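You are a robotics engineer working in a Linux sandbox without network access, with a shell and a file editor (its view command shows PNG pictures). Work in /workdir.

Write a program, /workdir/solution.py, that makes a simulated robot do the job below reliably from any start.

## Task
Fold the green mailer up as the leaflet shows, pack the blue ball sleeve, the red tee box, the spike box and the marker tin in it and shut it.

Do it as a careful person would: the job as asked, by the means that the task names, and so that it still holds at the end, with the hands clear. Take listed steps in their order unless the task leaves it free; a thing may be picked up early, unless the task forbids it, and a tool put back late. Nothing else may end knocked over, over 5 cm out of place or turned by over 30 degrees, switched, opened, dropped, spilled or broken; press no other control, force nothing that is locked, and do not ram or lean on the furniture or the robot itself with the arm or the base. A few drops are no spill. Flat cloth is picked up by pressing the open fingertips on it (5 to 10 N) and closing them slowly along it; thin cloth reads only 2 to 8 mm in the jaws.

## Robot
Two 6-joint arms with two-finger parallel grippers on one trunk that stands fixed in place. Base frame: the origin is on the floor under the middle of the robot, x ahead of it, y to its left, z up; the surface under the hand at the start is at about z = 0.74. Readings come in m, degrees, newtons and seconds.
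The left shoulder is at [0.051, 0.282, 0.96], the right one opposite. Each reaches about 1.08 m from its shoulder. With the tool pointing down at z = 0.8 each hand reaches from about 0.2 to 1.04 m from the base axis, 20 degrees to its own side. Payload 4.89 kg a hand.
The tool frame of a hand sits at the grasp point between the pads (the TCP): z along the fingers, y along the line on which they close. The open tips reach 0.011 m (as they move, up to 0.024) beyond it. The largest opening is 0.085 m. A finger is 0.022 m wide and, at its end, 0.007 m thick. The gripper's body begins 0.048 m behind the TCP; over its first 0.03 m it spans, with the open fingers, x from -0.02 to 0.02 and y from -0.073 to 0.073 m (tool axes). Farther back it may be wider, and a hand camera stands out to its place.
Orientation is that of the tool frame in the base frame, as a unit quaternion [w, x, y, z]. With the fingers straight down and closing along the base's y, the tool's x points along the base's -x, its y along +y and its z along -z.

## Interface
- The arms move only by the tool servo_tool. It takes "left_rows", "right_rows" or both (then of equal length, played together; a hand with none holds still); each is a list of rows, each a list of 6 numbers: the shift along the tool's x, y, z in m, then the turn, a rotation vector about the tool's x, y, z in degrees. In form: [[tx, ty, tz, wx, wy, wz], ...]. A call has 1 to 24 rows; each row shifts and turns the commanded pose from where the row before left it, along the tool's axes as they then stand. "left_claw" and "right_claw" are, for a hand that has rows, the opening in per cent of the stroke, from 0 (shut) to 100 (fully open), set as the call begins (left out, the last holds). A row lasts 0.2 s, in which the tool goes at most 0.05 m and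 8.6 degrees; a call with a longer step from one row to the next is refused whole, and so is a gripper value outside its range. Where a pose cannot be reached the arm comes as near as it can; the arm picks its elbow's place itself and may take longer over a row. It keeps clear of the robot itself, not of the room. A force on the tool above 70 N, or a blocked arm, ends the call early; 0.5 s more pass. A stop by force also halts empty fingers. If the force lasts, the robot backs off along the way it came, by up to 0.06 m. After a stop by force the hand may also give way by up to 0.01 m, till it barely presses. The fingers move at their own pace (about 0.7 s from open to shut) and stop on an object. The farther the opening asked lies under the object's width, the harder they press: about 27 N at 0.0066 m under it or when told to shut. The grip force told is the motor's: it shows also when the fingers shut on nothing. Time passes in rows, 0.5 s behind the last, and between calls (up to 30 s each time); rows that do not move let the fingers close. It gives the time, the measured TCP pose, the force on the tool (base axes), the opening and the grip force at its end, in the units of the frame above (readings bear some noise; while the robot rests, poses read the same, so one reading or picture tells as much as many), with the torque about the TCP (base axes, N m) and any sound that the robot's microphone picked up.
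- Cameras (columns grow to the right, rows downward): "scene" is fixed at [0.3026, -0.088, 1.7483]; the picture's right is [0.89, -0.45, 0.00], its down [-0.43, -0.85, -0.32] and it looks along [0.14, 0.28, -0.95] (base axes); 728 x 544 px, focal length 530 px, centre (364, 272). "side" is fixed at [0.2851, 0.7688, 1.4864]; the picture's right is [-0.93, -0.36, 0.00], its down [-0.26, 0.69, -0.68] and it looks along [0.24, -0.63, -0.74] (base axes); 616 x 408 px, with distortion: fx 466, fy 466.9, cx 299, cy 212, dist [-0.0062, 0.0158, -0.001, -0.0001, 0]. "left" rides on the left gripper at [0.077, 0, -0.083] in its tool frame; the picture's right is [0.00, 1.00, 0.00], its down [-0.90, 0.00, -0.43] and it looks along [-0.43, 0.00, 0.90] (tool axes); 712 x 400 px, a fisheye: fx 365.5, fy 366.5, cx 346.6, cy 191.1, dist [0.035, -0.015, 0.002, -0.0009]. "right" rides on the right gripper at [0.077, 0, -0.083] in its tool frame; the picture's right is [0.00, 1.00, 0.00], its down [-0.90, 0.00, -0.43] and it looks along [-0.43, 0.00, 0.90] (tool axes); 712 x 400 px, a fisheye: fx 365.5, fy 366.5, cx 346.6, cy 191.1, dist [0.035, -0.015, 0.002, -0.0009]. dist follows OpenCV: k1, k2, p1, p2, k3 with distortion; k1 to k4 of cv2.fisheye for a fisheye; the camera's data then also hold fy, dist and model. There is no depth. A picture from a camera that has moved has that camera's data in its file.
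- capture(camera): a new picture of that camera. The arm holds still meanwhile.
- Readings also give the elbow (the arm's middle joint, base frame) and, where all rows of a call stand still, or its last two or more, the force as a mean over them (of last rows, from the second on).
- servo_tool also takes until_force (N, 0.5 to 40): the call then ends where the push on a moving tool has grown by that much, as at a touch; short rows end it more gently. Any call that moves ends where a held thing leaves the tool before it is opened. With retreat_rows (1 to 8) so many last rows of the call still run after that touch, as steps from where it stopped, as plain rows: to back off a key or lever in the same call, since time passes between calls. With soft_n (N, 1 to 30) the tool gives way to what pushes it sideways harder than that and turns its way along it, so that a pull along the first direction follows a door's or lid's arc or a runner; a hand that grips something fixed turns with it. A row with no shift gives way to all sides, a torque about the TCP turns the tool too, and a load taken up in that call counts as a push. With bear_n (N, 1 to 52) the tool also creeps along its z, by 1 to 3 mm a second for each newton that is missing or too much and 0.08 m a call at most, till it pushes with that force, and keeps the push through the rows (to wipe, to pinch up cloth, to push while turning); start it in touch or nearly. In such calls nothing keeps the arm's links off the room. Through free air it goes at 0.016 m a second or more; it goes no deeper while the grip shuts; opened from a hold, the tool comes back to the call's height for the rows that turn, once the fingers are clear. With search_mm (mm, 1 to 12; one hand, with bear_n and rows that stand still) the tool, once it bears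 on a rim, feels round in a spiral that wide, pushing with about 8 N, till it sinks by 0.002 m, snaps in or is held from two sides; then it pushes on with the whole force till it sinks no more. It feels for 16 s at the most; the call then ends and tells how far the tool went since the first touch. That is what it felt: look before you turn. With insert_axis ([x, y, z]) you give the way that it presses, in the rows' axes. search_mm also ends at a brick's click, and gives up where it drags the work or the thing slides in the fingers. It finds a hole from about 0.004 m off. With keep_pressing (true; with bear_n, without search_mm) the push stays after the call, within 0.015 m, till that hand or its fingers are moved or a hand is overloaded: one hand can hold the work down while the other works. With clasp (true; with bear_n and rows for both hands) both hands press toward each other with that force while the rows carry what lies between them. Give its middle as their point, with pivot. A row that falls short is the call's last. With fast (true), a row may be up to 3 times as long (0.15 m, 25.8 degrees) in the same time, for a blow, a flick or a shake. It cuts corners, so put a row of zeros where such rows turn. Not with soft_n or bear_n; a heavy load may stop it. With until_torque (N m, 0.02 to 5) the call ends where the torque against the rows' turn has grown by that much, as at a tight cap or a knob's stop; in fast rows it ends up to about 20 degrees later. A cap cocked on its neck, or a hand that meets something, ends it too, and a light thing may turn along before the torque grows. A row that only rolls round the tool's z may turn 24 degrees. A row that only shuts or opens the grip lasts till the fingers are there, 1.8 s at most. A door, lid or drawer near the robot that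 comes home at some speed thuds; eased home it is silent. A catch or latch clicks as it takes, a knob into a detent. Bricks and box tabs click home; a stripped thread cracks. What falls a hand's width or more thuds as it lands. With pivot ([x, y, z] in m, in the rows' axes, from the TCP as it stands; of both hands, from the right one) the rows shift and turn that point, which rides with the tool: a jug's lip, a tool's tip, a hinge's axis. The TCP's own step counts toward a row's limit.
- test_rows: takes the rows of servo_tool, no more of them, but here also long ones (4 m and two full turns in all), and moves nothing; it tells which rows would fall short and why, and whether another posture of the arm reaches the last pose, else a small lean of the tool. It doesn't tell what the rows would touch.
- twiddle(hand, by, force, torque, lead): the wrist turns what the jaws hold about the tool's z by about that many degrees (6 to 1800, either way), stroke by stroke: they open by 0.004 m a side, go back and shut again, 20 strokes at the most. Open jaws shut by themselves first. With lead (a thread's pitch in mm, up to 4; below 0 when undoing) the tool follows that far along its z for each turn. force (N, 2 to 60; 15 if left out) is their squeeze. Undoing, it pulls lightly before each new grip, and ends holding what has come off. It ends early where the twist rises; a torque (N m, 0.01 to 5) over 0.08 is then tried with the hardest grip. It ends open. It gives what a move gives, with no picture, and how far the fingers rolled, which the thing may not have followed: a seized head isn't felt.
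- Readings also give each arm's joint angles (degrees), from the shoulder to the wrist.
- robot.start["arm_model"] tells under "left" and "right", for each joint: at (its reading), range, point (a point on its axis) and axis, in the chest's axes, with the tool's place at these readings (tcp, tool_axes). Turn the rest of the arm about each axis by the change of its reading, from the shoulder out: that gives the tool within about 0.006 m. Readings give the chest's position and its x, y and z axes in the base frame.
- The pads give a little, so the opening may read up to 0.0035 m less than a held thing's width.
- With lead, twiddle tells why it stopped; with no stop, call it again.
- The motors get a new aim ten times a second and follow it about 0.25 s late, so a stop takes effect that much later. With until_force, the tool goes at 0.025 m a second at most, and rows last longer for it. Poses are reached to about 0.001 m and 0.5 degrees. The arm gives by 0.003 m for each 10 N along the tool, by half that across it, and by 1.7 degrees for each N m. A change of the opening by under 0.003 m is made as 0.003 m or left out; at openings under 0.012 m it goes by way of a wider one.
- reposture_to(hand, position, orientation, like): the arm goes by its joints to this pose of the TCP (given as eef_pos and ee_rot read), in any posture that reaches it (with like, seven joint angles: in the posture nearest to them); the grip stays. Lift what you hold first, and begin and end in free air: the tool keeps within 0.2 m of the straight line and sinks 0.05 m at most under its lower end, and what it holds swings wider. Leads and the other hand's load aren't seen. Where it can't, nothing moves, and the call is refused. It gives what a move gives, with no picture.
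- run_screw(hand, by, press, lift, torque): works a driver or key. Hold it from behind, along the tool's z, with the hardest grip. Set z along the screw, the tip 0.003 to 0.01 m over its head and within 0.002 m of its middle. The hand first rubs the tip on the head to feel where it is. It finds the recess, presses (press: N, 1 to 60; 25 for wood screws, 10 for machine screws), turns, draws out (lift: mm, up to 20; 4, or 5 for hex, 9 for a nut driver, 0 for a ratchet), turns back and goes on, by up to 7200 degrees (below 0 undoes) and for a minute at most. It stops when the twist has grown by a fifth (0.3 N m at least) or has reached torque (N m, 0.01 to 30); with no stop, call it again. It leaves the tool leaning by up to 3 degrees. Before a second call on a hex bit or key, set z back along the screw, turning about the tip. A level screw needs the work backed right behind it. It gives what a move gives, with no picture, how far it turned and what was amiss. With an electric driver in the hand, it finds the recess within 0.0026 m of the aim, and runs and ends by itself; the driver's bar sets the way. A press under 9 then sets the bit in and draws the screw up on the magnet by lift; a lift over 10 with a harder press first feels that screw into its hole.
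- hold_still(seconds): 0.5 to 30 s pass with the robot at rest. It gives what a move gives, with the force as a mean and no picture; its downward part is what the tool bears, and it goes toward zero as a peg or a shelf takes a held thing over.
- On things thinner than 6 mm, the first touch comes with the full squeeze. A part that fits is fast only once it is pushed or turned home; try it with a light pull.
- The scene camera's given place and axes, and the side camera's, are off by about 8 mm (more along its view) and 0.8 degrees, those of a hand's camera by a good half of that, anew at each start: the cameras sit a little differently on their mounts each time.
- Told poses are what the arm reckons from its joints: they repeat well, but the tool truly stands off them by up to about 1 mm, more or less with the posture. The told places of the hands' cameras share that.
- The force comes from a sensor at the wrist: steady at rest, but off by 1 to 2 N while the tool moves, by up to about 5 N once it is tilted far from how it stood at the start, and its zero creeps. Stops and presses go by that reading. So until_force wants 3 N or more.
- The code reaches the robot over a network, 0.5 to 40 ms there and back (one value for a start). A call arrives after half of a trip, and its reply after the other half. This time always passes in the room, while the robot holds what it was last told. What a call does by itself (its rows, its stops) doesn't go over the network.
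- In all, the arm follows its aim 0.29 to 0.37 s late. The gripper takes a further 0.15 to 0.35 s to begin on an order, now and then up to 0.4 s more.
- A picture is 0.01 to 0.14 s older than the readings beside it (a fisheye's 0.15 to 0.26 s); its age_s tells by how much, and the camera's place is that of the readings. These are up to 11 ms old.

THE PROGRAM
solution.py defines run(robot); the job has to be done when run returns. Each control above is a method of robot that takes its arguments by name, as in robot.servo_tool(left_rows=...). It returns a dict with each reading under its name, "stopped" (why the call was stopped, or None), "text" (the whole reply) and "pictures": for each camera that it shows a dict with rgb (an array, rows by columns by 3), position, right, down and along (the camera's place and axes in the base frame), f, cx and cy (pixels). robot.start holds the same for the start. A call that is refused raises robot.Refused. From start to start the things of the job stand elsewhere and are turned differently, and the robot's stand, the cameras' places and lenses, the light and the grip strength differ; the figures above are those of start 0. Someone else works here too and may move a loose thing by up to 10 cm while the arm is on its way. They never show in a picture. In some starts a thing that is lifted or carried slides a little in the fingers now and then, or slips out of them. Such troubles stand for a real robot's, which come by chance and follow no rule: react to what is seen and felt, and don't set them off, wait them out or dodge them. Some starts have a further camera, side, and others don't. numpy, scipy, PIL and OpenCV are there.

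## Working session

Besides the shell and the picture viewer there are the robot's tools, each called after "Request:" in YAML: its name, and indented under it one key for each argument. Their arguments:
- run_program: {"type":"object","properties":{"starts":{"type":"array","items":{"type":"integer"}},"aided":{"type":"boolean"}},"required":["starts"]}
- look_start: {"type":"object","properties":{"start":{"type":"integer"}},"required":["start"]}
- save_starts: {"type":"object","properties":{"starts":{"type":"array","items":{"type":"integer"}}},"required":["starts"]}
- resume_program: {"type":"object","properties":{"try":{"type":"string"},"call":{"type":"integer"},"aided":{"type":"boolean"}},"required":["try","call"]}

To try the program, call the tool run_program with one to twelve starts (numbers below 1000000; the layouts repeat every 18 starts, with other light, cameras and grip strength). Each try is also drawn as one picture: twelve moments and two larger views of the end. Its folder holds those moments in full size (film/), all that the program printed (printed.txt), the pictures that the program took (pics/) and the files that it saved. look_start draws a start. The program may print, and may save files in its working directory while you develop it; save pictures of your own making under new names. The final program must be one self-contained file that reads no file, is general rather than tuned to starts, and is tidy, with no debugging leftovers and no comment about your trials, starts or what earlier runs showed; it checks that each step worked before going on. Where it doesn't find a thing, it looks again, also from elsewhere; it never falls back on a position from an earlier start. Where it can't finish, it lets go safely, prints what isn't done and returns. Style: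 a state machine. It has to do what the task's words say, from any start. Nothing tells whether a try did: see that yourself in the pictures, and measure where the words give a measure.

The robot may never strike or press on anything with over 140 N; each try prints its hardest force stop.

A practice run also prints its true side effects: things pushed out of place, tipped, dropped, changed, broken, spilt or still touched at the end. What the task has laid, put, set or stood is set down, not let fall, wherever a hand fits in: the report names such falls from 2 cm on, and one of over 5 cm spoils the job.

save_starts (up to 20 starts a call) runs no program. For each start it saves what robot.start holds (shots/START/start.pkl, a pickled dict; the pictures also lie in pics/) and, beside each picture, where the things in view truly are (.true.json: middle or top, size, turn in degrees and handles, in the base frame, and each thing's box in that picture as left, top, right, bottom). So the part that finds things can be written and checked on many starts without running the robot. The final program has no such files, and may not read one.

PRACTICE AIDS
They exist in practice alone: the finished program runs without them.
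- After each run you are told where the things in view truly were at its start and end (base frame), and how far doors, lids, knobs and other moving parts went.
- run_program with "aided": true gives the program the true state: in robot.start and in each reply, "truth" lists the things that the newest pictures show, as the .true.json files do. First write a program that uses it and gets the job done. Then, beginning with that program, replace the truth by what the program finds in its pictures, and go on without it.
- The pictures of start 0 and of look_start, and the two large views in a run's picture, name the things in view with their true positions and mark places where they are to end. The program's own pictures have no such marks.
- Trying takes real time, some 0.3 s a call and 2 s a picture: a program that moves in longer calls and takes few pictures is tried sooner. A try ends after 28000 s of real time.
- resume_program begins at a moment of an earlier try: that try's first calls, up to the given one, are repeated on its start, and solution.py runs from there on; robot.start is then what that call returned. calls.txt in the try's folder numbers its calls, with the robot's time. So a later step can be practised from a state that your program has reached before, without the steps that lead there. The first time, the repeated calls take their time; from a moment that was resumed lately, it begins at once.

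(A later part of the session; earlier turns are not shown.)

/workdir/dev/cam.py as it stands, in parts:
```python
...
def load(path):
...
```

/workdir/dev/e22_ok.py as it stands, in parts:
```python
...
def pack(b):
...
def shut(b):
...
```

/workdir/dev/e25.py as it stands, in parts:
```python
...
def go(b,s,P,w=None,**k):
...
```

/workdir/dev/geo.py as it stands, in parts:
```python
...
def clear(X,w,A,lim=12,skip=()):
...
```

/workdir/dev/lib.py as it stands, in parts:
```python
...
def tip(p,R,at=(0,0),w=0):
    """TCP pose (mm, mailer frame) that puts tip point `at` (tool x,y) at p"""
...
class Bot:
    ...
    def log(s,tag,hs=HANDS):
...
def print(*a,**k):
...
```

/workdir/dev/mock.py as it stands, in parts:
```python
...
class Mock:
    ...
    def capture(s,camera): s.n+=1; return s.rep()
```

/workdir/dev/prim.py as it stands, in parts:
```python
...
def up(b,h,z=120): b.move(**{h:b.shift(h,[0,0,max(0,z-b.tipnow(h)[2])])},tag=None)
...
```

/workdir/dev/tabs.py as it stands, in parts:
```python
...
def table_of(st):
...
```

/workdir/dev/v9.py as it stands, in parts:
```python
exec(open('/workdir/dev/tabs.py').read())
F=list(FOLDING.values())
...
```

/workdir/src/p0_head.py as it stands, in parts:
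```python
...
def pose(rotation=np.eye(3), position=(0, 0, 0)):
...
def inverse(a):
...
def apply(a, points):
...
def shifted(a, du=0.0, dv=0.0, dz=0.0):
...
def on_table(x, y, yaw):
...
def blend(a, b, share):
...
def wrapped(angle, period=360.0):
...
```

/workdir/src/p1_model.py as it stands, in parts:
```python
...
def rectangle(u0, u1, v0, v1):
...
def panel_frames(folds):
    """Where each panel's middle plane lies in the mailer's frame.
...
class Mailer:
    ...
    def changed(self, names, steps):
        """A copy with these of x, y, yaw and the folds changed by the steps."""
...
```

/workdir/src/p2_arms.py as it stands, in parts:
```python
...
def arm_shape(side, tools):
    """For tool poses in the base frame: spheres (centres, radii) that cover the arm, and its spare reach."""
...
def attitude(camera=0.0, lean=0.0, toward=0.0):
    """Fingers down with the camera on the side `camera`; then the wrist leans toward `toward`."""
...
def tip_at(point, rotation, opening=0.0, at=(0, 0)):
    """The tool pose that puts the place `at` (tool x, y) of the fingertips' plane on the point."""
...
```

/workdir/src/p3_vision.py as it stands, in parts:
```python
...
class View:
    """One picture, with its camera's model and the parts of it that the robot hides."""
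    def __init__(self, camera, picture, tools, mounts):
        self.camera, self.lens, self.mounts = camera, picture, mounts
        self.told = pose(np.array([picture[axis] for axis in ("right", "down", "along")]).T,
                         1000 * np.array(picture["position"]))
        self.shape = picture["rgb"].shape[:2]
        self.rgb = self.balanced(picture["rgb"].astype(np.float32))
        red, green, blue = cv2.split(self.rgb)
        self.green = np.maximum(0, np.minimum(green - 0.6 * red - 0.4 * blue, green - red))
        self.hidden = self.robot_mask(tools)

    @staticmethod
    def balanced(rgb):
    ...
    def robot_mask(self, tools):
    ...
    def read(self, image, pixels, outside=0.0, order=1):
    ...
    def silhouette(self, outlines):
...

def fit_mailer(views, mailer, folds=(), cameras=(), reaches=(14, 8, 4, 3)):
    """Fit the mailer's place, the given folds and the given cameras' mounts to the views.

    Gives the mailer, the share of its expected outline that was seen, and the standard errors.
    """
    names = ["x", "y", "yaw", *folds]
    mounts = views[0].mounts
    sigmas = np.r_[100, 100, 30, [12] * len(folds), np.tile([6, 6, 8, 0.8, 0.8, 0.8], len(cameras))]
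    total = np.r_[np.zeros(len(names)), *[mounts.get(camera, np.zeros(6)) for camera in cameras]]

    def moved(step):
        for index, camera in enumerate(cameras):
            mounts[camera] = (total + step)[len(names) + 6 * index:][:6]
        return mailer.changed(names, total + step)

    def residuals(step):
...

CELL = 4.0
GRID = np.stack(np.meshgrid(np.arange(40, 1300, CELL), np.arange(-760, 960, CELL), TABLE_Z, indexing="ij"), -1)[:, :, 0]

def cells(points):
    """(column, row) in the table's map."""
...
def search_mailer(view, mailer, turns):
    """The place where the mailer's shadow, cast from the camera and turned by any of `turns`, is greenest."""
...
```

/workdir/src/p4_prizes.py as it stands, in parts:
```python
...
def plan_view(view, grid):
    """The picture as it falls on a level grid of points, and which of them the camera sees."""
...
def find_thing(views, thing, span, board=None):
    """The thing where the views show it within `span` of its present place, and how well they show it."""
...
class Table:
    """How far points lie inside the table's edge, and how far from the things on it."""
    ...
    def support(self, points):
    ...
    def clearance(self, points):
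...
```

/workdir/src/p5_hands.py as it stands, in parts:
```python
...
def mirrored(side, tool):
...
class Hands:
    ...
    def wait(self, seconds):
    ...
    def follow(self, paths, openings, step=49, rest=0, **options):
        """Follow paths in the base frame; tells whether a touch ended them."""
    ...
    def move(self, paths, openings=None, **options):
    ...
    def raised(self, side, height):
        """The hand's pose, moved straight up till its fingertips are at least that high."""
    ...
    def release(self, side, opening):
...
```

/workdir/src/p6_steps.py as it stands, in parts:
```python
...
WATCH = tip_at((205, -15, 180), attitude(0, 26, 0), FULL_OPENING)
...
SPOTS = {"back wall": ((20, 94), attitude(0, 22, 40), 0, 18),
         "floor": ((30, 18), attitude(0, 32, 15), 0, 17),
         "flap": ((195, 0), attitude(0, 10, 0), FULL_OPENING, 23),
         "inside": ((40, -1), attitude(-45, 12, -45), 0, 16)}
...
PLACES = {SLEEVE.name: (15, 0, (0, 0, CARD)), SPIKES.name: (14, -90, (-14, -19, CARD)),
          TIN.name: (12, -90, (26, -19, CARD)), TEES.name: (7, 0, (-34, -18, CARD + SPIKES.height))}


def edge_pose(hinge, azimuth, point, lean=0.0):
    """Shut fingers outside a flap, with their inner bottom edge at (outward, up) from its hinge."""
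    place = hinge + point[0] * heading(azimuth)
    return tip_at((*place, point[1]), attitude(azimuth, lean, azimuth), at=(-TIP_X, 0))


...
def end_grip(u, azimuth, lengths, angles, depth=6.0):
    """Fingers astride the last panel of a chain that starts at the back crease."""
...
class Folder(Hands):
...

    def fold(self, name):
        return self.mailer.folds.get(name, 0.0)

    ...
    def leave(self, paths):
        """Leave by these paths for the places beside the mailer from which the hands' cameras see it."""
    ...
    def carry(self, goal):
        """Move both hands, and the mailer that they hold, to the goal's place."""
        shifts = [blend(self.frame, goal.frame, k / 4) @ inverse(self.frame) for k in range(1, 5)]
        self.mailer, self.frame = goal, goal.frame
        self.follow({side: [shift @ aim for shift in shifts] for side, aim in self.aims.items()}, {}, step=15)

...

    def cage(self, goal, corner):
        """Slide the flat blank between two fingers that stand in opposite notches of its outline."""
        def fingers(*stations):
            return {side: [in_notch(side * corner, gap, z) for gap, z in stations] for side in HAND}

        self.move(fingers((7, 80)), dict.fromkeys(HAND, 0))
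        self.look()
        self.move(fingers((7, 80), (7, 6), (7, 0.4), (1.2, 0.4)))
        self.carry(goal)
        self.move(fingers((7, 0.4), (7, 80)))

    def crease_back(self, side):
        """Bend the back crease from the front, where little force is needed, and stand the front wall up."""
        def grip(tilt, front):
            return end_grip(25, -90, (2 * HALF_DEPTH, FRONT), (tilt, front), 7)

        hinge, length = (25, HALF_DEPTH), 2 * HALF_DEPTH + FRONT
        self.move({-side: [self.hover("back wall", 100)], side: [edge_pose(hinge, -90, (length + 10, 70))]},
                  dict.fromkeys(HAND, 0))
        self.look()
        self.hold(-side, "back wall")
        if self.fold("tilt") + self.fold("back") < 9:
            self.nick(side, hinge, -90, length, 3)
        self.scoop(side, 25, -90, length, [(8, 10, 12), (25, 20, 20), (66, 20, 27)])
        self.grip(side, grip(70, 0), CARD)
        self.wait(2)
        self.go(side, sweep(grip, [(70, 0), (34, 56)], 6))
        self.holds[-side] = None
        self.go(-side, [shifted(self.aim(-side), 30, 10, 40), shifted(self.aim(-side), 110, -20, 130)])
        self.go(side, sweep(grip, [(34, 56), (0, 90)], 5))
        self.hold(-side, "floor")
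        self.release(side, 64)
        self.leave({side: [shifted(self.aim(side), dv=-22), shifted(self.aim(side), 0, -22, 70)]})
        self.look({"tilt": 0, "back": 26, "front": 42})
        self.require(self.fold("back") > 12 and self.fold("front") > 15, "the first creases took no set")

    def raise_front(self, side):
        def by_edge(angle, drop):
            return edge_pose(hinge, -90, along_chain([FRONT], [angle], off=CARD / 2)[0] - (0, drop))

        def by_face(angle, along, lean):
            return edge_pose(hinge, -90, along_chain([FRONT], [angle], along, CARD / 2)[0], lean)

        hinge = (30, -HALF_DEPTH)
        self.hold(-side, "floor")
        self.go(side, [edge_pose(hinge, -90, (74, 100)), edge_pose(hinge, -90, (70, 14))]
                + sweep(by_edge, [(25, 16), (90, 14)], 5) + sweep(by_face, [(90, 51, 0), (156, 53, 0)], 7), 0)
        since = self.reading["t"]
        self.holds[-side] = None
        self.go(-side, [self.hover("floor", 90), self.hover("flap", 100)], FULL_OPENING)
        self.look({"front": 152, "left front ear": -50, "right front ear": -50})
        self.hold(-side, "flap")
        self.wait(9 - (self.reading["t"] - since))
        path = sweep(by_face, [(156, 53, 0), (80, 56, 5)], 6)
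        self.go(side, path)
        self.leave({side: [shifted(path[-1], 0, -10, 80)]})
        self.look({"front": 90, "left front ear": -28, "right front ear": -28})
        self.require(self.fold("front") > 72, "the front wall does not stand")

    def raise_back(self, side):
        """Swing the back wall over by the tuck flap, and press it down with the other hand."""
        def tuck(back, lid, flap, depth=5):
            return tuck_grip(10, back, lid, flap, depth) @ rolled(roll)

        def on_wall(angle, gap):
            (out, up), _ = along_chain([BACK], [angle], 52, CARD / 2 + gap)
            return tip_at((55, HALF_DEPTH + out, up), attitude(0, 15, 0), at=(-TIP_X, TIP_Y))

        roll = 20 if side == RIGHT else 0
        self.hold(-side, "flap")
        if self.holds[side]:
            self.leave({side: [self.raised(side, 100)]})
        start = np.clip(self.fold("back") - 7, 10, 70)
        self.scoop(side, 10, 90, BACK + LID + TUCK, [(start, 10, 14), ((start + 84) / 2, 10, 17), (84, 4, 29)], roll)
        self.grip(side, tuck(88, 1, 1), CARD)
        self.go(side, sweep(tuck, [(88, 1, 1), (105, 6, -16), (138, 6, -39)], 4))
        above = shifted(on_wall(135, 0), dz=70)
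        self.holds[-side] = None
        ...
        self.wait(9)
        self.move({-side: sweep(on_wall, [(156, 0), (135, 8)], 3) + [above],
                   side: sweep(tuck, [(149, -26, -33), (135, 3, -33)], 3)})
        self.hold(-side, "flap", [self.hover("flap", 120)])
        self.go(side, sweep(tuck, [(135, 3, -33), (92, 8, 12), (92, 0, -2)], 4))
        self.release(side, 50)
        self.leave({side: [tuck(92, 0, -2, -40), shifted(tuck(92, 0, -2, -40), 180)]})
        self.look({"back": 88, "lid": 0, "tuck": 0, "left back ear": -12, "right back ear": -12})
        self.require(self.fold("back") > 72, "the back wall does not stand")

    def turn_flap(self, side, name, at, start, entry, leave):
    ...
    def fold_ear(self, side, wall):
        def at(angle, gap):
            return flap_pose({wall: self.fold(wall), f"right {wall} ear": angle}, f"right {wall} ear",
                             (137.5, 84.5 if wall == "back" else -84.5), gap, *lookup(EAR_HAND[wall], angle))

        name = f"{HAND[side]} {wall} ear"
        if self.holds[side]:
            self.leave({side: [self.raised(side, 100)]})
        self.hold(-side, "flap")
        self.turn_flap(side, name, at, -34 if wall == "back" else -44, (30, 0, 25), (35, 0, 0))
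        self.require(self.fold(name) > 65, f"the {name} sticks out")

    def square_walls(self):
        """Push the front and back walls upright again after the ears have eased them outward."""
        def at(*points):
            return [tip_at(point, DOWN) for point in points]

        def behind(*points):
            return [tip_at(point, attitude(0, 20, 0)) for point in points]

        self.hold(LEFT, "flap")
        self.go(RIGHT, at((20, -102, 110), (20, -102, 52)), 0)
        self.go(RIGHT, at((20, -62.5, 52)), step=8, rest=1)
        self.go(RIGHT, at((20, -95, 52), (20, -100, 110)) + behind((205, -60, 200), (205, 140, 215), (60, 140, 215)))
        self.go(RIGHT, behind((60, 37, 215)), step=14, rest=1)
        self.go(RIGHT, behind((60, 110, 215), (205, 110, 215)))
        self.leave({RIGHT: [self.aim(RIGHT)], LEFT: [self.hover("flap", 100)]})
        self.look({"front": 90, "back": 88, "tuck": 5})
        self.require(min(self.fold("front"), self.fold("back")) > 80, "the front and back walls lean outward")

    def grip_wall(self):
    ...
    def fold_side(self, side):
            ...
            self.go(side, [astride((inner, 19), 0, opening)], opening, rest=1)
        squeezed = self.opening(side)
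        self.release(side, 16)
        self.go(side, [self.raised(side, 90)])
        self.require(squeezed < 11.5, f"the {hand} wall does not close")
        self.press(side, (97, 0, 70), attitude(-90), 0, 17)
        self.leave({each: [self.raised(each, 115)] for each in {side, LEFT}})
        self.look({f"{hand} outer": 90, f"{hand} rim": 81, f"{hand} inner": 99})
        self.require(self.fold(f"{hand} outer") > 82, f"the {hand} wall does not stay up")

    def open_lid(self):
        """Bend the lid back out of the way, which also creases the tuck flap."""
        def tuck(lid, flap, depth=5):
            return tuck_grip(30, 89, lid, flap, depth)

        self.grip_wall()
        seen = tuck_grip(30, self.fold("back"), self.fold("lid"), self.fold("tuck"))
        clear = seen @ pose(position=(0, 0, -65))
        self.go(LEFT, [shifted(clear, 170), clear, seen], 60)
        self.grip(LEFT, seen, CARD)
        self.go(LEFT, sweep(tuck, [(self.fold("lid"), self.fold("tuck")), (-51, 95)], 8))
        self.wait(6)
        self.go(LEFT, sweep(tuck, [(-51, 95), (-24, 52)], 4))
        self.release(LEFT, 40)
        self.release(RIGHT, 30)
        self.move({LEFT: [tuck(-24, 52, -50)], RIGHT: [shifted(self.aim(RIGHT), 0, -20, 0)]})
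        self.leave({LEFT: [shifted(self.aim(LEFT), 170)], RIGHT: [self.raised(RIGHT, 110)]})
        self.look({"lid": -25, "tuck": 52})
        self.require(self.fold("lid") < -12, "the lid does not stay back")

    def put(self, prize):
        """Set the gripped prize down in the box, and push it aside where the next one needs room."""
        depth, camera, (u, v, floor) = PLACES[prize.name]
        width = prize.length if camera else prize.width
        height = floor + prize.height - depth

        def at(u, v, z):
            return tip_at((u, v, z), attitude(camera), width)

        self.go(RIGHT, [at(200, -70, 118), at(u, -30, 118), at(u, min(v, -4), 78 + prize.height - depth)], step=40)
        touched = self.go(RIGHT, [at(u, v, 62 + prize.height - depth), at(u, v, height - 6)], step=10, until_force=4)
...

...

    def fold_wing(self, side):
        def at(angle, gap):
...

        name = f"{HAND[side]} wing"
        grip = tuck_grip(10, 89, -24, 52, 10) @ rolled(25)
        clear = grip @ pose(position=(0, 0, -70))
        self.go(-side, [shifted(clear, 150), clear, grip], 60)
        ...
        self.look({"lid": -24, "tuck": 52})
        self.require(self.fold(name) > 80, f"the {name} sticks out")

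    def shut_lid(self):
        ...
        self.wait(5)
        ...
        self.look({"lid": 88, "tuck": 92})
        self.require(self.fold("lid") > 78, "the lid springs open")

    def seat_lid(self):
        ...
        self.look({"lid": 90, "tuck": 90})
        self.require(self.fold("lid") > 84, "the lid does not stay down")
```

```bash
cd /workdir; sed -n 139,175p dev/e22_ok.py; sed -n 220,240p dev/e22_ok.py; cat dev/v4.py | head -30; cat dev/film.py dev/mont.py
```

```text
def holder(b):
    RH=ori(180,28,180); w=56
    b.move(left=[tip([-200,-20,280],ori(180)),tip([-104,-14,120],RH,w=w)],lw=w,step=49,tag=None)
    b.move(left=[tip([-103,-14,78],RH,w=w)],tag=None); b.move(left=tip([-103,-14,66],RH,w=w),step=3,hold=1,tag='top press')
    b.move(rw=30,hold=3,tag=None); b.move(right=[b.shift('right',[0,-20,0]),b.shift('right',[0,-20,45]),b.shift('right',[20,-45,100])],tag='off')
    b.last={}; b.cap('scene')
GOODS={'blue ball sleeve':(46,46,15,0,(0,0,3)),'spike box':(56,26,14,-90,(-14,-19,3)),'marker tin':(48,20,12,-90,(26,-19,3)),'red tee box':(40,22,7,0,(-34,-15,33))}
def pack(b):
    for n,(wd,ht,grip,cam,to) in GOODS.items():
        b.sync()
        t=b.truth[n]; p=(inv(b.M)@np.append(np.array(t['centre'])*1000,1))[:3]; yaw=t['yaw']-np.degrees(np.arctan2(b.M[1,0],b.M[0,0]))
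        print(n,t['size'],p,yaw)
        long=yaw+(0 if t['size'][0]>=t['size'][1] else 90)
        c=long+(90 if cam else 0); c=(c+150)%180-150
        if 'tin' in n: c=-90
        R=ori(c); z=9+ht-grip
        b.move(right=[tip([230,-70,140],b.cur('right')[:3,:3]),tip([230,-70,140],R,w=wd),tip([p[0],p[1],140],R,w=wd),tip([p[0],p[1],z],R,w=wd)],rw=wd+18,step=49,tag='at '+n)
        b.move(rw=wd-8,hold=3,tag='grip')
        R2=ori(cam); z=to[2]+ht-grip
        b.move(right=[b.shift('right',[0,0,30]),tip([p[0]+20,-70,125],R,w=wd)],step=45,tag='lift')
        b.move(right=[tip([200,-70,125],R2,w=wd),tip([to[0],-30,125],R2,w=wd)],step=45,tag='carry')
        b.move(right=[tip([to[0],min(to[1],-8),100],R2,w=wd),tip([to[0],to[1],z+25],R2,w=wd),tip([to[0],to[1],z+6],R2,w=wd)],step=30,tag='over')
        R=R2
        b.move(right=tip([to[0],to[1],z-3],R,w=wd),step=3,until_force=4,tag='down')
        b.move(rw=wd+5,hold=3,tag='open'); b.move(right=[tip([to[0],to[1],65],R,w=wd),tip([to[0],-22,110],R,w=wd)],tag='up')
        if 'sleeve' in n:
            R=ori(-90,3,-90)
            b.move(right=[tip([0,-38,100],R),tip([0,-38,34],R)],rw=0,step=40,tag='behind')
            b.move(right=tip([0,9-11+1,34],R),step=8,hold=1,tag='push')
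            b.move(right=[tip([0,-15,34],R),tip([0,-20,120],R)],tag=None)
        if 'spike' in n:
            b.move(right=[tip([28,-19,90],R),tip([28,-19,14],R)],rw=0,step=40,tag='beside')
            b.move(right=tip([-39+28+7,-19,14],R),step=8,hold=1,tag='push')
            b.move(right=[tip([6,-19,14],R),tip([6,-21,120],R)],tag=None)
        t=b.truth[n]; print('  ->',(inv(b.M)@np.append(np.array(t['centre'])*1000,1))[:3],t['yaw'],t.get('tilt'))
    b.move(right=tip([220,-20,200],ori(0)),left=tip([-140,-20,160],ori(180,25,180)),step=49,tag='clear'); b.last={}; b.cap('scene')
WINGK=[(-12,35,55,0),(20,32,40,-5),(45,28,25,-15),(70,25,5,-30),(95,25,-15,-40),(120,30,-30,-45),(140,40,-35,-45),(165,50,-40,-45)]
def run(robot):
    b=Bot(robot); b.strict=True; b.cap('scene'); b.sync()
    for f in (holder,pack,lambda b:wing(b,1,160),lambda b:wing(b,-1,160),shut)[0:]:
        print('=====',f.__name__,b.n); b.sync(); f(b); b.cap('side')
exec(open('/workdir/dev/v0.py').read())
NM={'blue ball sleeve':SLEEVE,'red tee box':TEES,'spike box':SPIKES,'marker tin':TIN}
for st in range(18):
    s=pickle.load(open('/workdir/shots/%d/start.pkl'%st,'rb')); v=View('scene',s['pictures']['scene'],tools_of(s),{})
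    t={x['name']:x for x in json.load(open('/workdir/shots/%d/pics/000_scene.true.json'%st))['things']}
    o=[];t0=time.time()
    for n,p in NM.items():
        f,sc=find_prize([v],replace(p,x=600,y=0),500)
        if n in t:
            c=np.array(t[n]['centre'])*1000; yaw=t[n]['yaw']+(0 if t[n]['size'][0]>=t[n]['size'][1] else 90)
            o.append('%5.0f %4.0f %3.0f b%d s%.2f'%(f.x-c[0],f.y-c[1],0 if p.is_round else wrapped(f.yaw-yaw,180),f.base,sc))
        else: o.append('   hidden %.2f        '%sc)
    print(st,' |'.join(o),'%.1fs'%(time.time()-t0))
import sys,glob,numpy as np,cv2
from PIL import Image
run=sorted(glob.glob('/workdir/runs/*'))[-1] if sys.argv[1]=='-' else glob.glob('/workdir/runs/%03d_*'%int(sys.argv[1]))[0]
fs=sorted(glob.glob(run+'/film/*.png'))
box=tuple(map(int,sys.argv[2].split(','))) if len(sys.argv)>2 else None
ims=[]
for f in fs:
    im=Image.open(f).convert('RGB')
    if box: im=im.crop(box)
    im=np.array(im.resize((400,int(400*im.size[1]/im.size[0])),Image.LANCZOS)); cv2.putText(im,f.split('/')[-1][:-4],(3,16),0,0.55,(255,0,0),2); ims.append(im)
Image.fromarray(np.vstack([np.hstack(ims[i:i+4]) for i in range(0,len(ims),4)])).save('/workdir/v/a.png')
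import sys,glob,numpy as np,cv2
from PIL import Image
# usage: mont.py run [first] [last] [cols]
run=sorted(glob.glob('/workdir/runs/*'))[-1] if sys.argv[1]=='-' else glob.glob('/workdir/runs/%03d_*'%int(sys.argv[1]))[0]
fs=[f for f in sorted(glob.glob(run+'/pics/*.png'),key=lambda f:int(f.split('/')[-1].split('_')[0])) if not f.split('/')[-1].startswith('000')]
a=int(sys.argv[2]) if len(sys.argv)>2 else 0; b=int(sys.argv[3]) if len(sys.argv)>3 else 999
cols=int(sys.argv[4]) if len(sys.argv)>4 else 3
fs=fs[a:b]; W,H=(600,338) if cols>2 else (712,400)
ims=[]
for f in fs:
    im=Image.open(f).convert('RGB')
    im=np.array(im.resize((W,H),Image.LANCZOS)); cv2.putText(im,f.split('/')[-1][:-4],(3,16),0,0.55,(255,0,0),2); ims.append(im)
while len(ims)%cols: ims.append(np.zeros_like(ims[0]))
Image.fromarray(np.vstack([np.hstack(ims[i:i+cols]) for i in range(0,len(ims),cols)])).save('/workdir/v/a.png'); print(run,len(fs))
```

```bash
cd /workdir; python - <<'EOF'
import re
s=open('src/p6_steps.py').read()
# fixed worker for the front, chosen worker for the back
a=s.index('    def crease_back(self, side):'); b=s.index('    def raise_back(self, side):')
t=s[a:b].replace('(self, side)','(self)').replace('-side','RIGHT')
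t=re.sub(r'\bside\b','LEFT',t)
s=s[:a]+t+s[b:]
s=s.replace('    def raise_back(self, side):','    def raise_back(self):')
s=s.replace('''        roll = 20 if side == RIGHT else 0
''','''        side, roll = self.far_hand, 20 if self.far_hand == RIGHT else 0
''')
# the checks of the results move to the state table
for l in ['''        self.require(self.fold("back") > 12 and self.fold("front") > 15, "the first creases took no set")
''','''        self.require(self.fold("front") > 72, "the front wall does not stand")
''','''        self.require(self.fold("back") > 72, "the back wall does not stand")
''','''        self.require(self.fold(name) > 65, f"the {name} sticks out")
''','''        self.require(min(self.fold("front"), self.fold("back")) > 80, "the front and back walls lean outward")
''','''        self.require(self.fold(f"{hand} outer") > 82, f"the {hand} wall does not stay up")
''','''        self.require(self.fold("lid") < -12, "the lid does not stay back")
''','''        self.require(self.fold(name) > 80, f"the {name} sticks out")
''','''        self.require(self.fold("lid") > 78, "the lid springs open")
''','''        self.require(self.fold("lid") > 84, "the lid does not stay down")
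''']:
    assert l in s,l; s=s.replace(l,'')
s=s.replace('''    def fold(self, name):
        return self.mailer''','''    far_hand = LEFT

    def fold(self, name):
        return self.mailer''')
s=s.replace('''    def cage(self, goal, corner):''','''    def cage(self, corner, goal):''')
s=s.replace('''        self.move(fingers((7, 0.4), (7, 80)))
''','''        self.move(fingers((7, 0.4), (7, 80)))
        self.look()

    def slide(self, side, goal):
        """Slide the mailer by its front wall."""
        wall = end_grip(25, -90, (2 * HALF_DEPTH, FRONT), (0, 90), 7)
        self.leave({each: [self.raised(each, 100)] for each in HAND})
        self.go(side, [shifted(wall, 120, -20, 80), shifted(wall, dz=80), wall], 50)
        self.grip(side, wall, CARD)
        self.carry(goal)
        self.release(side, 40)
        self.leave({side: [shifted(wall, dz=80), shifted(wall, 120, -20, 80)]})
        self.look()
''')
s=s.replace('''        self.follow({side: [shift @ aim for shift in shifts] for side, aim in self.aims.items()}, {}, step=15)''',
'''        self.follow({side: [shift @ aim for shift in shifts] for side, aim in self.aims.items()}, {}, step=15)''')
s=s.replace('''    def put(self, prize):''','''    def pick(self, prize):
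        raise NotImplementedError

    def put(self, prize):''')
s=s.replace("TIN.name: (12, -90, (26, -19, CARD))","TIN.name: (12, -90, (26, -21, CARD))")
s=s.replace('''        depth, camera, (u, v, floor) = PLACES[prize.name]
        width = prize.length if camera else prize.width
''','''        depth, camera, (u, v, floor) = PLACES[prize.name]
        width = grip_width(prize)
''')
s=s.replace('''def edge_pose(''','''def grip_width(prize):
    return prize.length if PLACES[prize.name][1] else prize.width


def edge_pose(''',1)
s=s.replace('''    def fold_wing(self, side):''','''    def pack(self, prize):
        self.pick(prize)
        self.put(prize)

    def fold_wing(self, side):''')
s=s.replace('''        name = f"{HAND[side]} wing"
''','''        name = f"{HAND[side]} wing"
        self.leave({RIGHT: [self.raised(RIGHT, 110)]})
''')
open('src/p6_steps.py','w').write(s)

s=open('src/p3_vision.py').read()
s=s.replace('''def fit_mailer(views, mailer, folds=(), cameras=(), reaches=(14, 8, 4, 3)):
    """Fit the mailer's place, the given folds and the given cameras' mounts to the views.

    Gives the mailer, the share of its expected outline that was seen, and the standard errors.
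    """
''','''def fit_mailer(views, mailer, doubts=None, cameras=(), reaches=(14, 8, 4, 3)):
    """Fit the mailer's place, the folds in `doubts` (name: how far it may be off) and these cameras' mounts.

    Gives the mailer, the share of its expected outline that was seen, and the standard errors.
    """
    folds = doubts or {}
''')
s=s.replace("[12] * len(folds)","list(folds.values())")
s=s.replace('''CELL = 4.0
''','''def agreement(views, mailer):
    """The green pixels inside the mailer's expected silhouettes, less the others there."""
    outlines = [apply(frame, EDGES[name][0][::2]) for name, frame in mailer.frames().items()]
    return sum(view.votes[view.silhouette(outlines) > 0].sum() for view in views)


def scan_folds(views, mailer, names):
    """Try each of these folds through its whole range, and change it where the views clearly ask for that."""
    for name in 2 * list(names):
        trials = [mailer.changed([name], [angle - mailer.folds.get(name, 0)]) for angle in range(-50, 171, 10)]
        gains = np.array([agreement(views, trial) for trial in trials]) - agreement(views, mailer)
        if gains.max() > 150:
            mailer = trials[gains.argmax()]
    return mailer


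CELL = 4.0
''')
s=s.replace('''        self.hidden = self.robot_mask(tools)
''','''        self.hidden = self.robot_mask(tools)
        self.votes = (np.clip(self.green / 8, 0, 1.5) - 1) * (self.hidden == 0)
''')
open('src/p3_vision.py','w').write(s)
EOF
cat > src/p7_plan.py <<'EOF'
# ------------------------------------------------------------------ where on the table to work

class Rehearsal(Folder):
    """Goes through steps without the robot and collects the poses that they ask of the hands."""

    def __init__(self, actions, folds, far_hand=LEFT):
        self.mailer, self.frame, self.reading = Mailer(0, 0, 0, dict(folds)), np.eye(4), {"t": 0}
        self.aims = {side: mirrored(side, WATCH) for side in HAND}
        self.holds, self.far_hand, self.kept = dict.fromkeys(HAND), far_hand, [self.aims]
        for action in actions:
            action(self)
        self.poses = {side: np.array([aims[side] for aims in self.kept]) for side in HAND}

    def play(self, rows, openings, options):
        for row in rows:
            self.aims = {**self.aims, **row}
            wrists = [apply(aims[side], (60, 0, -250)) for side in HAND for aims in (self.aims, self.kept[-1])]
            if max(np.linalg.norm(np.diff(wrists, axis=0)[::2], axis=1)) > (12 if row is rows[-1] else 45):
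                self.kept.append(self.aims)

    def look(self, expected=None):
        self.mailer.folds.update(expected or {})

    def tools(self):
        return self.aims

    def opening(self, side):
        return 0.0

    def force(self, side):
        return np.zeros(3)

    def ignore(self, *arguments):
        pass

    require = wait = carry = pick = ignore


def hand_margins(table, frame, poses):
    """The least spare reach, gap between the arms and gap to things on the table over these poses."""
    tools = {side: frame @ poses[side] for side in HAND}
    (left, radii, left_spare), (right, _, right_spare) = (arm_shape(side, tools[side]) for side in (LEFT, RIGHT))
    squares = (left ** 2).sum(-1)[:, :, None] + (right ** 2).sum(-1)[:, None] - 2 * left @ right.transpose(0, 2, 1)
    apart = (np.sqrt(squares.min(0)) - radii[:, None] - radii).min()
    both = np.concatenate(list(tools.values()))
    spheres = HAND_SPHERES[:, :3] @ both[:, :3, :3].transpose(0, 2, 1) + both[:, None, :3, 3]
    return min(left_spare.min(), right_spare.min()), apart, (table.clearance(spheres) - HAND_SPHERES[:, 3]).min()


def shortfall(margins, wanted):
    """A cost that grows slowly as margins fall below those wanted, and fast once they are used up."""
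    return float((np.maximum(0, np.subtract(wanted, margins)) ** 2 + 10 * np.minimum(0, margins) ** 2).sum())


def best_place(table, mailer, work, carrying):
    """The place where the rehearsed work fits best: (cost there, cost of staying, mailer there).

    `carrying` is the rehearsal of how the hands take hold of the mailer to slide it.
    """
    card = np.vstack([apply(frame, EDGES[name][0][::3]) for name, frame in panel_frames(mailer.folds).items()])
    pressed = [(u, v, 0) for u, v in rectangle(-200, 200, -45, 45)]
    here = min(5, table.clearance(apply(mailer.frame, card)).min())

    def cost(step):
        frame = mailer.changed(("x", "y", "yaw"), step).frame
        total = shortfall([*hand_margins(table, frame, work.poses), table.clearance(apply(frame, card)).min(),
                           table.support(apply(frame, pressed)).min()], [28, 10, 25, 22, 15])
        if any(step):
            frames = [blend(mailer.frame, frame, share) for share in (0, 0.25, 0.5, 0.75, 1)]
            margins = np.min([hand_margins(table, between, carrying.poses) for between in frames[::2]], axis=0)
            passing = min(table.clearance(apply(between, card)).min() for between in frames) - here
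            total += 60 + shortfall([*margins, passing], [12, 0, 8, 0])
        return total + 0.004 * (step[0] ** 2 + step[1] ** 2) + 0.04 * step[2] ** 2

    steps = [(x, y, wrapped(yaw - mailer.yaw))
             for x in range(-120, 121, 60) for y in range(-120, 121, 60) for yaw in (-135, -112, -90)]
    simplex = np.vstack([np.zeros(3), np.diag([25, 25, 8])])
    found = min((minimize(cost, start, method="Nelder-Mead", options={"initial_simplex": start + simplex, "maxfev": 70})
                 for start in sorted(steps, key=cost)[:2]), key=lambda result: result.fun)
    return found.fun, cost((0, 0, 0)), mailer.changed(("x", "y", "yaw"), found.x)
EOF
cat > src/p8_job.py <<'EOF'
# ------------------------------------------------------------------ the job

ASIDE = tip_at((480, 0, 330), attitude(0, 30, 0), FULL_OPENING)
OVERHEAD = tip_at((140, 0, 190), attitude(-80, 8, 0), FULL_OPENING)
CAMERAS = ("scene", "left", "right")
PRIZES = (SLEEVE, SPIKES, TIN, TEES)
WELL_SEEN, SURE_MATCH = 0.55, 0.93


class Job(Folder):
    """Adds what takes eyes: finding things, choosing where to work, picking, and getting out of trouble."""

    def __init__(self, robot):
        super().__init__(robot)
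        self.mounts, self.places, self.made = {}, {}, set()
        self.mailer, self.table, self.board, self.carried = Mailer(450, 35, -90), None, None, None

    def views(self, cameras=CAMERAS):
        self.wait(0.5)
        tools = self.tools()
        for side in HAND:
            free = not self.holds[side] and np.linalg.norm(self.force(side)) < 4
            if free and np.linalg.norm((tools[side] - self.aims[side])[:3, 3]) > 2:
                self.aims[side] = tools[side]
        return [View(camera, self.robot.capture(camera=camera)["pictures"][camera], tools, self.mounts)
                for camera in cameras]

    def views_from(self, frame, tool):
        """Pictures with both hands at that pose of a frame on the table."""
        self.follow({side: [frame @ mirrored(side, tool)] for side in HAND}, dict.fromkeys(HAND, FULL_OPENING))
        return self.views()

    def survey(self):
        """Find the flat blank, true the cameras up on it, and chart what else is on the table."""
        self.mounts.clear()
        aside = self.views_from(on_table(450, 35, -90), ASIDE)
        mailer, seen, _ = fit_mailer(aside[:1], search_mailer(aside[0], Mailer(0, 0, 0), range(0, 360, 10)))
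        self.require(seen > WELL_SEEN, "the mailer is not to be seen")
        self.frame = on_table(np.clip(mailer.x, 440, 650), mailer.y, -90)
        views = aside + self.views_from(self.frame, WATCH) + self.views_from(self.frame, OVERHEAD)
        mailer, _, _ = fit_mailer([view for view in views if view.camera != "scene"], mailer, reaches=(50, 30, 14))
        self.mailer, seen, _ = fit_mailer(views, mailer, cameras=CAMERAS, reaches=(30, 14, 8, 4, 3, 3))
        self.require(seen > 0.7, "the pictures of the mailer do not agree")
        self.frame = self.mailer.frame
        self.chart(aside[0])

    def chart(self, view):
        found = [find_thing([view], replace(prize, x=600, y=0), 500) for prize in PRIZES if prize.name not in self.made]
        found = [prize for prize, match in found if match > SURE_MATCH]
        if self.board is None:
            self.require(found, "no prize is to be seen")
            x, y = np.median([(prize.x, prize.y) for prize in found], axis=0)
            self.board, _ = find_thing([view], replace(BOARD, x=x, y=y), 120)
        self.places = {prize.name: find_thing([view], prize, 12, self.board)[0] for prize in found}
        self.table = Table(view, self.mailer, [self.board, *self.places.values()])

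    def loose_folds(self):
        """The folds that have been bent and that no latched wall fixes."""
        latched = [hand for hand in HAND.values() if self.fold(f"{hand} outer") > 82]
        return [name for name in self.mailer.folds if name in ("lid", "tuck", "left wing", "right wing")
                or not (len(latched) == 2 or name.split()[0] in latched)]

    def sight(self, views, mailer, doubted):
        """The mailer as the views show it, starting from a guess in which the doubted folds may be far off."""
        doubts = {**dict.fromkeys(self.loose_folds(), 3), **dict.fromkeys(doubted, 12)}
        mailer, _, _ = fit_mailer(views, mailer, doubts, reaches=(14, 8))
        return fit_mailer(views, scan_folds(views, mailer, doubted), doubts)[:2]

    def look(self, expected=None):
        """Bring the mailer's place and folds up to date; `expected` are the folds that should have changed."""
        expected = expected or {}
        guess = replace(self.mailer, folds={**self.mailer.folds, **expected})
        views = self.views()
        mailer, seen = self.sight(views, guess, expected)
        if seen < WELL_SEEN:
            other = search_mailer(views[0], guess, range(-40, 41, 8))
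            mailer, seen = max((mailer, seen), self.sight(views, other, expected), key=lambda pair: pair[1])
        self.require(seen > 0.3, "the mailer is not to be seen")
        self.mailer, self.frame = mailer, mailer.frame
        self.require(np.hypot(mailer.x - guess.x, mailer.y - guess.y) < 25, "the mailer has been moved")

    def make_room(self, states, far_hands, carries):
        """Slide the mailer to where the arms have room for these states, unless they have it already."""
        actions = [STATES[state].action for state in states if not STATES[state].done(self, state)]
        for _ in range(3):
            plans = []
            for far_hand in far_hands:
                work = Rehearsal(actions, self.mailer.folds, far_hand)
                for carry in carries:
                    carrying = Rehearsal([lambda hands: carry(hands, None)], self.mailer.folds)
                    there, here, goal = best_place(self.table, self.mailer, work, carrying)
                    handicap = 300 if far_hand == RIGHT else 0
                    plans += [(here + handicap - 100, far_hand, None, None), (there + handicap, far_hand, carry, goal)]
            _, self.far_hand, carry, goal = min(plans, key=lambda plan: plan[0])
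            if carry is None:
                return
            carry(self, goal)

    def place_blank(self):
        self.make_room(FIRST_FOLDS, (LEFT, RIGHT), [methodcall("cage", corner) for corner in (-1, 1)])

    def place_tray(self):
        self.make_room(LATER_STEPS, (LEFT,), [methodcall("slide", side) for side in HAND])

    def over(self, prize, height):
        """The pose for gripping the prize, with the fingertips at that height."""
        u, v, _ = apply(inverse(self.frame), (prize.x, prize.y, 0))
        camera = prize.yaw - self.mailer.yaw + PLACES[prize.name][1]
        camera = -90 if prize.is_round else wrapped(camera + 45, 180) - 45
        return tip_at((u, v, height), attitude(camera), grip_width(prize))

    def seek(self, prize):
        """Look for the prize all over the table, with the hands out of the way."""
        self.leave({side: [self.raised(side, 130)] for side in HAND})
        self.chart(self.views_from(on_table(450, 35, -90), ASIDE)[0])
        self.move({side: [WATCH] for side in HAND})
        self.require(prize.name in self.places, f"the {prize.name} is not to be seen")

    def pick(self, prize):
        if prize.name not in self.places:
            self.seek(prize)
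        opening = grip_width(prize) + 18
        self.go(RIGHT, [self.raised(RIGHT, 118)] + [shifted(self.raised(RIGHT, 118), 200)] * int(self.tip(RIGHT)[0] < 150))
        for _ in range(3):
            last = self.places.pop(prize.name)
            self.go(RIGHT, [self.over(last, 118)], opening)
            prize, match = find_thing(self.views(("scene", "right")), last, 115, self.board)
            self.require(match > SURE_MATCH, f"the {prize.name} is no longer there")
            self.places[prize.name] = prize
            if np.hypot(prize.x - last.x, prize.y - last.y) < 10:
                break
        top = prize.base + prize.height
        grip = self.over(prize, top - PLACES[prize.name][0])
        self.go(RIGHT, [self.over(prize, top + 25)])
        self.require(not self.go(RIGHT, [grip], step=10, until_force=6), f"the fingers land on the {prize.name}")
        self.grip(RIGHT, grip, grip_width(prize) - 1, grip_width(prize) - 8)
        self.carried = grip
        self.go(RIGHT, [shifted(grip, dz=30), self.over(prize, 118)], step=40)

    def put(self, prize):
        super().put(prize)
        self.carried = None

    def let_go(self):
        """Put back what the hand carries, free both hands and take them out beside the mailer."""
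        if self.carried is not None and self.holds[RIGHT] and self.opening(RIGHT) > 30:
            height = shifted(self.carried, dz=110)
            self.go(RIGHT, [self.raised(RIGHT, 118), tip_at((200, -70, 118), self.aim(RIGHT)[:3, :3]), height])
            self.go(RIGHT, [shifted(self.carried, dz=-4)], step=10, until_force=4)
        self.carried = None
        for side in sorted(HAND, key=lambda side: self.holds[side] in SPOTS):
            if self.holds[side] == "grip":
                self.release(side, min(self.opening(side) + 22, FULL_OPENING))
            self.holds[side] = None
            if self.tip(side)[0] < 170 or self.tip(side)[2] < 150:
                self.go(side, [self.aim(side) @ pose(position=(0, 0, -45))])
                self.go(side, [self.raised(side, 280 if self.tip(side)[0] < 170 else 150)])
                self.go(side, [shifted(self.aim(side), max(0, 205 - self.tip(side)[0]))])
            self.leave({side: [self.aim(side)]})

    def recover(self, state):
        """After a failed step: get clear and see how things stand."""
        self.made -= {"place the blank", "place the tray"}
        if self.table is None:
            return
        for action in (self.let_go, self.let_go, lambda: self.look({name: self.fold(name) for name in STATES[state].folds})):
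            try:
                action()
            except Failed as trouble:
                print(f"while recovering: {trouble}")


def methodcall(name, *first):
    return lambda hands, *more: getattr(hands, name)(*first, *more)


@dataclass
class State:
    """An action, the folds that it bends, and the test that its result stands."""
    action: object
    folds: tuple = ()
    test: object = None
    once: bool = False

    def done(self, job, name):
        return (name in job.made or not self.once) and (self.test is None or self.test(job))


def bent(**least):
    return lambda job: all(job.fold(name.replace("_", " ")) > angle for name, angle in least.items())


STATES = {
    "survey": State(methodcall("survey"), once=True),
    "place the blank": State(methodcall("place_blank"), test=lambda job: "place the blank" in job.made or job.fold("front") > 15),
    "crease the back": State(methodcall("crease_back"), ("tilt", "back", "front"), bent(back=12, front=15)),
    "raise the front wall": State(methodcall("raise_front"), ("front",), bent(front=68)),
    "raise the back wall": State(methodcall("raise_back"), ("back", "lid", "tuck"), bent(back=68)),
    "place the tray": State(methodcall("place_tray"), test=lambda job: "place the tray" in job.made or job.fold("lid") > 20),
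    **{f"fold the {hand} {wall} ear": State(methodcall("fold_ear", side, wall), (f"{hand} {wall} ear",),
                                            bent(**{f"{hand} {wall} ear": 60}))
       for side, hand in HAND.items() for wall in ("back", "front")},
    "square the walls": State(methodcall("square_walls"), ("front", "back"), bent(front=78, back=78), once=True),
    **{f"latch the {hand} wall": State(methodcall("fold_side", side), (f"{hand} outer", f"{hand} rim", f"{hand} inner"),
                                       bent(**{f"{hand} outer": 82}))
       for side, hand in reversed(HAND.items())},
    "open the lid": State(methodcall("open_lid"), ("lid", "tuck"),
                          lambda job: job.fold("lid") < -12 or TEES.name in job.made and not 15 < job.fold("lid") < 78),
    SLEEVE.name: State(methodcall("pack", SLEEVE), once=True),
    "push the sleeve back": State(methodcall("nudge", (0, -39), (0, -1), 34), once=True),
    SPIKES.name: State(methodcall("pack", SPIKES), once=True),
    "push the spike box aside": State(methodcall("nudge", (28, -19), (-4, -19), 14), once=True),
    TIN.name: State(methodcall("pack", TIN), once=True),
    TEES.name: State(methodcall("pack", TEES), once=True),
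    **{f"fold the {hand} wing": State(methodcall("fold_wing", side), (f"{hand} wing",), bent(**{f"{hand} wing": 75}))
       for side, hand in reversed(HAND.items())},
    "shut the lid": State(methodcall("shut_lid"), ("lid", "tuck"), bent(lid=78)),
    "seat the lid": State(methodcall("seat_lid"), ("lid",), bent(lid=84), once=True),
}
FIRST_FOLDS, LATER_STEPS = list(STATES)[2:5], list(STATES)[6:]
ATTEMPTS = 4


def work(job):
    """The state machine: the next state is always the first one whose result does not stand."""
    attempts = dict.fromkeys(STATES, 0)
    while waiting := [name for name, state in STATES.items() if not state.done(job, name)]:
        name = waiting[0]
        attempts[name] += 1
        if attempts[name] > (ATTEMPTS if not name.startswith("place") else 30):
            job.recover(name)
            print("Not done:", "; ".join(waiting))
            return
        try:
            STATES[name].action(job)
            job.made.add(name)
            job.require(STATES[name].done(job, name), "it did not hold")
        except Failed as trouble:
            print(f"{name}: {trouble}")
            job.made.discard(name)
            job.recover(name)
    print("The mailer is folded, packed and shut.")


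def run(robot):
    work(Job(robot))
EOF
sed -i 's/p\[0-7\]/p[0-8]/' dev/v0.py
cat > dev/v6.py <<'EOF'
exec(open('/workdir/dev/tabs.py').read())
class Dry(Job):
    def __init__(s,m,T): s.mailer,s.table,s.made,s.log=m,T,set(),[]
    def cage(s,c,g): s.log.append('cage %d (%.0f %.0f %.0f)'%(c,g.x,g.y,g.yaw)); s.mailer=g
    def slide(s,c,g): s.log.append('slide %d (%.0f %.0f %.0f)'%(c,g.x,g.y,g.yaw)); s.mailer=g
ims=[]
for st in map(int,sys.argv[2:]):
    v,m,P,b,T=table_of(st); J=Dry(m,T); t0=time.time(); J.place_blank(); g=J.mailer; fh=J.far_hand
    A=Rehearsal([STATES[n].action for n in FIRST_FOLDS],{},fh); J.log.append('%d %s'%(fh,np.round(hand_margins(T,g.frame,A.poses)))); t1=time.time()
    J.mailer=replace(g,folds=A.mailer.folds); J.place_tray(); h=J.mailer
    B=Rehearsal([STATES[n].action for n in LATER_STEPS],A.mailer.folds); J.log.append('%s'%np.round(hand_margins(T,h.frame,B.poses)))
    print(st,'(%.0f %.0f %.0f)'%(m.x,m.y,m.yaw),*J.log,'%.0fs %.0fs'%(t1-t0,time.time()-t1),flush=True)
    im=np.clip(plan_view(v,GRID)[0],0,255).astype(np.uint8); im[~plan_view(v,GRID)[1]]//=4
    for mm,col in ((g,(255,0,0)),(h,(0,0,255))):
        for n,f in mm.frames().items(): cv2.polylines(im,[np.round(cells(apply(f,EDGES[n][0]))).astype(np.int32)],True,col)
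    ims.append(im[::-1,::-1][50:,70:370])
np.save('/tmp/%s.npy'%sys.argv[1],np.array(ims))
EOF
export OMP_NUM_THREADS=1; python dev/v6.py a 0 1 2 3 4 5 6 7 8 > /tmp/a.txt & python dev/v6.py b 9 10 11 12 13 14 15 16 17 >/tmp/b.txt; wait; cat /tmp/a.txt /tmp/b.txt; python -c "
import numpy as np
from PIL import Image
ims=list(np.load('/tmp/a.npy'))+list(np.load('/tmp/b.npy'))
Image.fromarray(np.vstack([np.hstack(ims[i:i+6]) for i in range(0,len(ims),6)])).save('/workdir/v/a.png')"
```

```text
0 (406 247 -118) cage -1 (462 242 -118) -1 [28. 52. 50.] slide -1 (456 257 -122) [42. 11. 25.] 7s 6s
1 (397 271 -76) cage -1 (433 185 -123) -1 [28. 52. 27.] slide -1 (444 208 -120) [52. 16. 25.] 7s 6s
2 (410 205 -100) cage -1 (446 213 -125) -1 [28. 52. 27.] slide -1 (389 174 -138) [28.  9. 24.] 7s 6s
3 (351 245 -109) cage -1 (454 221 -117) -1 [28. 52. 25.] slide -1 (456 255 -120) [44. 13. 25.] 7s 6s
4 (433 241 -89) cage -1 (463 239 -107) -1 [28. 52. 25.] slide -1 (427 236 -127) [28.  9. 25.] 7s 6s
5 (444 226 -102) -1 [ 18.  52. 102.] [51. 16. 94.] 3s 3s
6 (477 272 -88) -1 [33. 52. 22.] slide -1 (472 321 -84) [43. 16. 25.] 3s 5s
7 (514 204 -98) cage -1 (513 231 -103) -1 [76. 52. 25.] [89. 16. 22.] 6s 2s
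8 (452 267 -92) cage -1 (456 272 -129) -1 [28. 52. 28.] [22.  1. 25.] 6s 3s
9 (763 110 -166) cage -1 (724 181 -132) 1 [19. 17. 17.] slide -1 (689 109 -93) slide -1 (680 97 -92) [ 8. 16. 10.] 7s 8s
10 (710 194 -117) cage -1 (595 232 -102) -1 [28. 52. 63.] [42. 16. 38.] 6s 3s
11 (370 204 -87) cage -1 (474 280 -89) -1 [27. 52. 24.] [60. 16. 24.] 7s 3s
12 (418 104 -85) -1 [25. 52. 18.] slide -1 (412 138 -96) [28. 16. 25.] 3s 5s
13 (410 226 -109) cage -1 (439 214 -132) -1 [28. 52. 25.] slide -1 (433 227 -128) [37. 10. 25.] 6s 5s
14 (367 200 -76) cage -1 (456 225 -113) -1 [27. 52. 24.] slide -1 (443 253 -116) [31. 16. 25.] 6s 6s
15 (439 162 -137) cage -1 (445 177 -133) -1 [49. 52. 38.] slide -1 (460 224 -128) [42. 10. 25.] 7s 6s
16 (358 177 -124) cage -1 (472 282 -85) -1 [27. 52. 32.] slide -1 (449 290 -96) [28. 16. 25.] 6s 5s
17 (530 324 -105) -1 [58. 52. 25.] slide -1 (515 308 -94) [28. 16. 25.] 3s 5s
```

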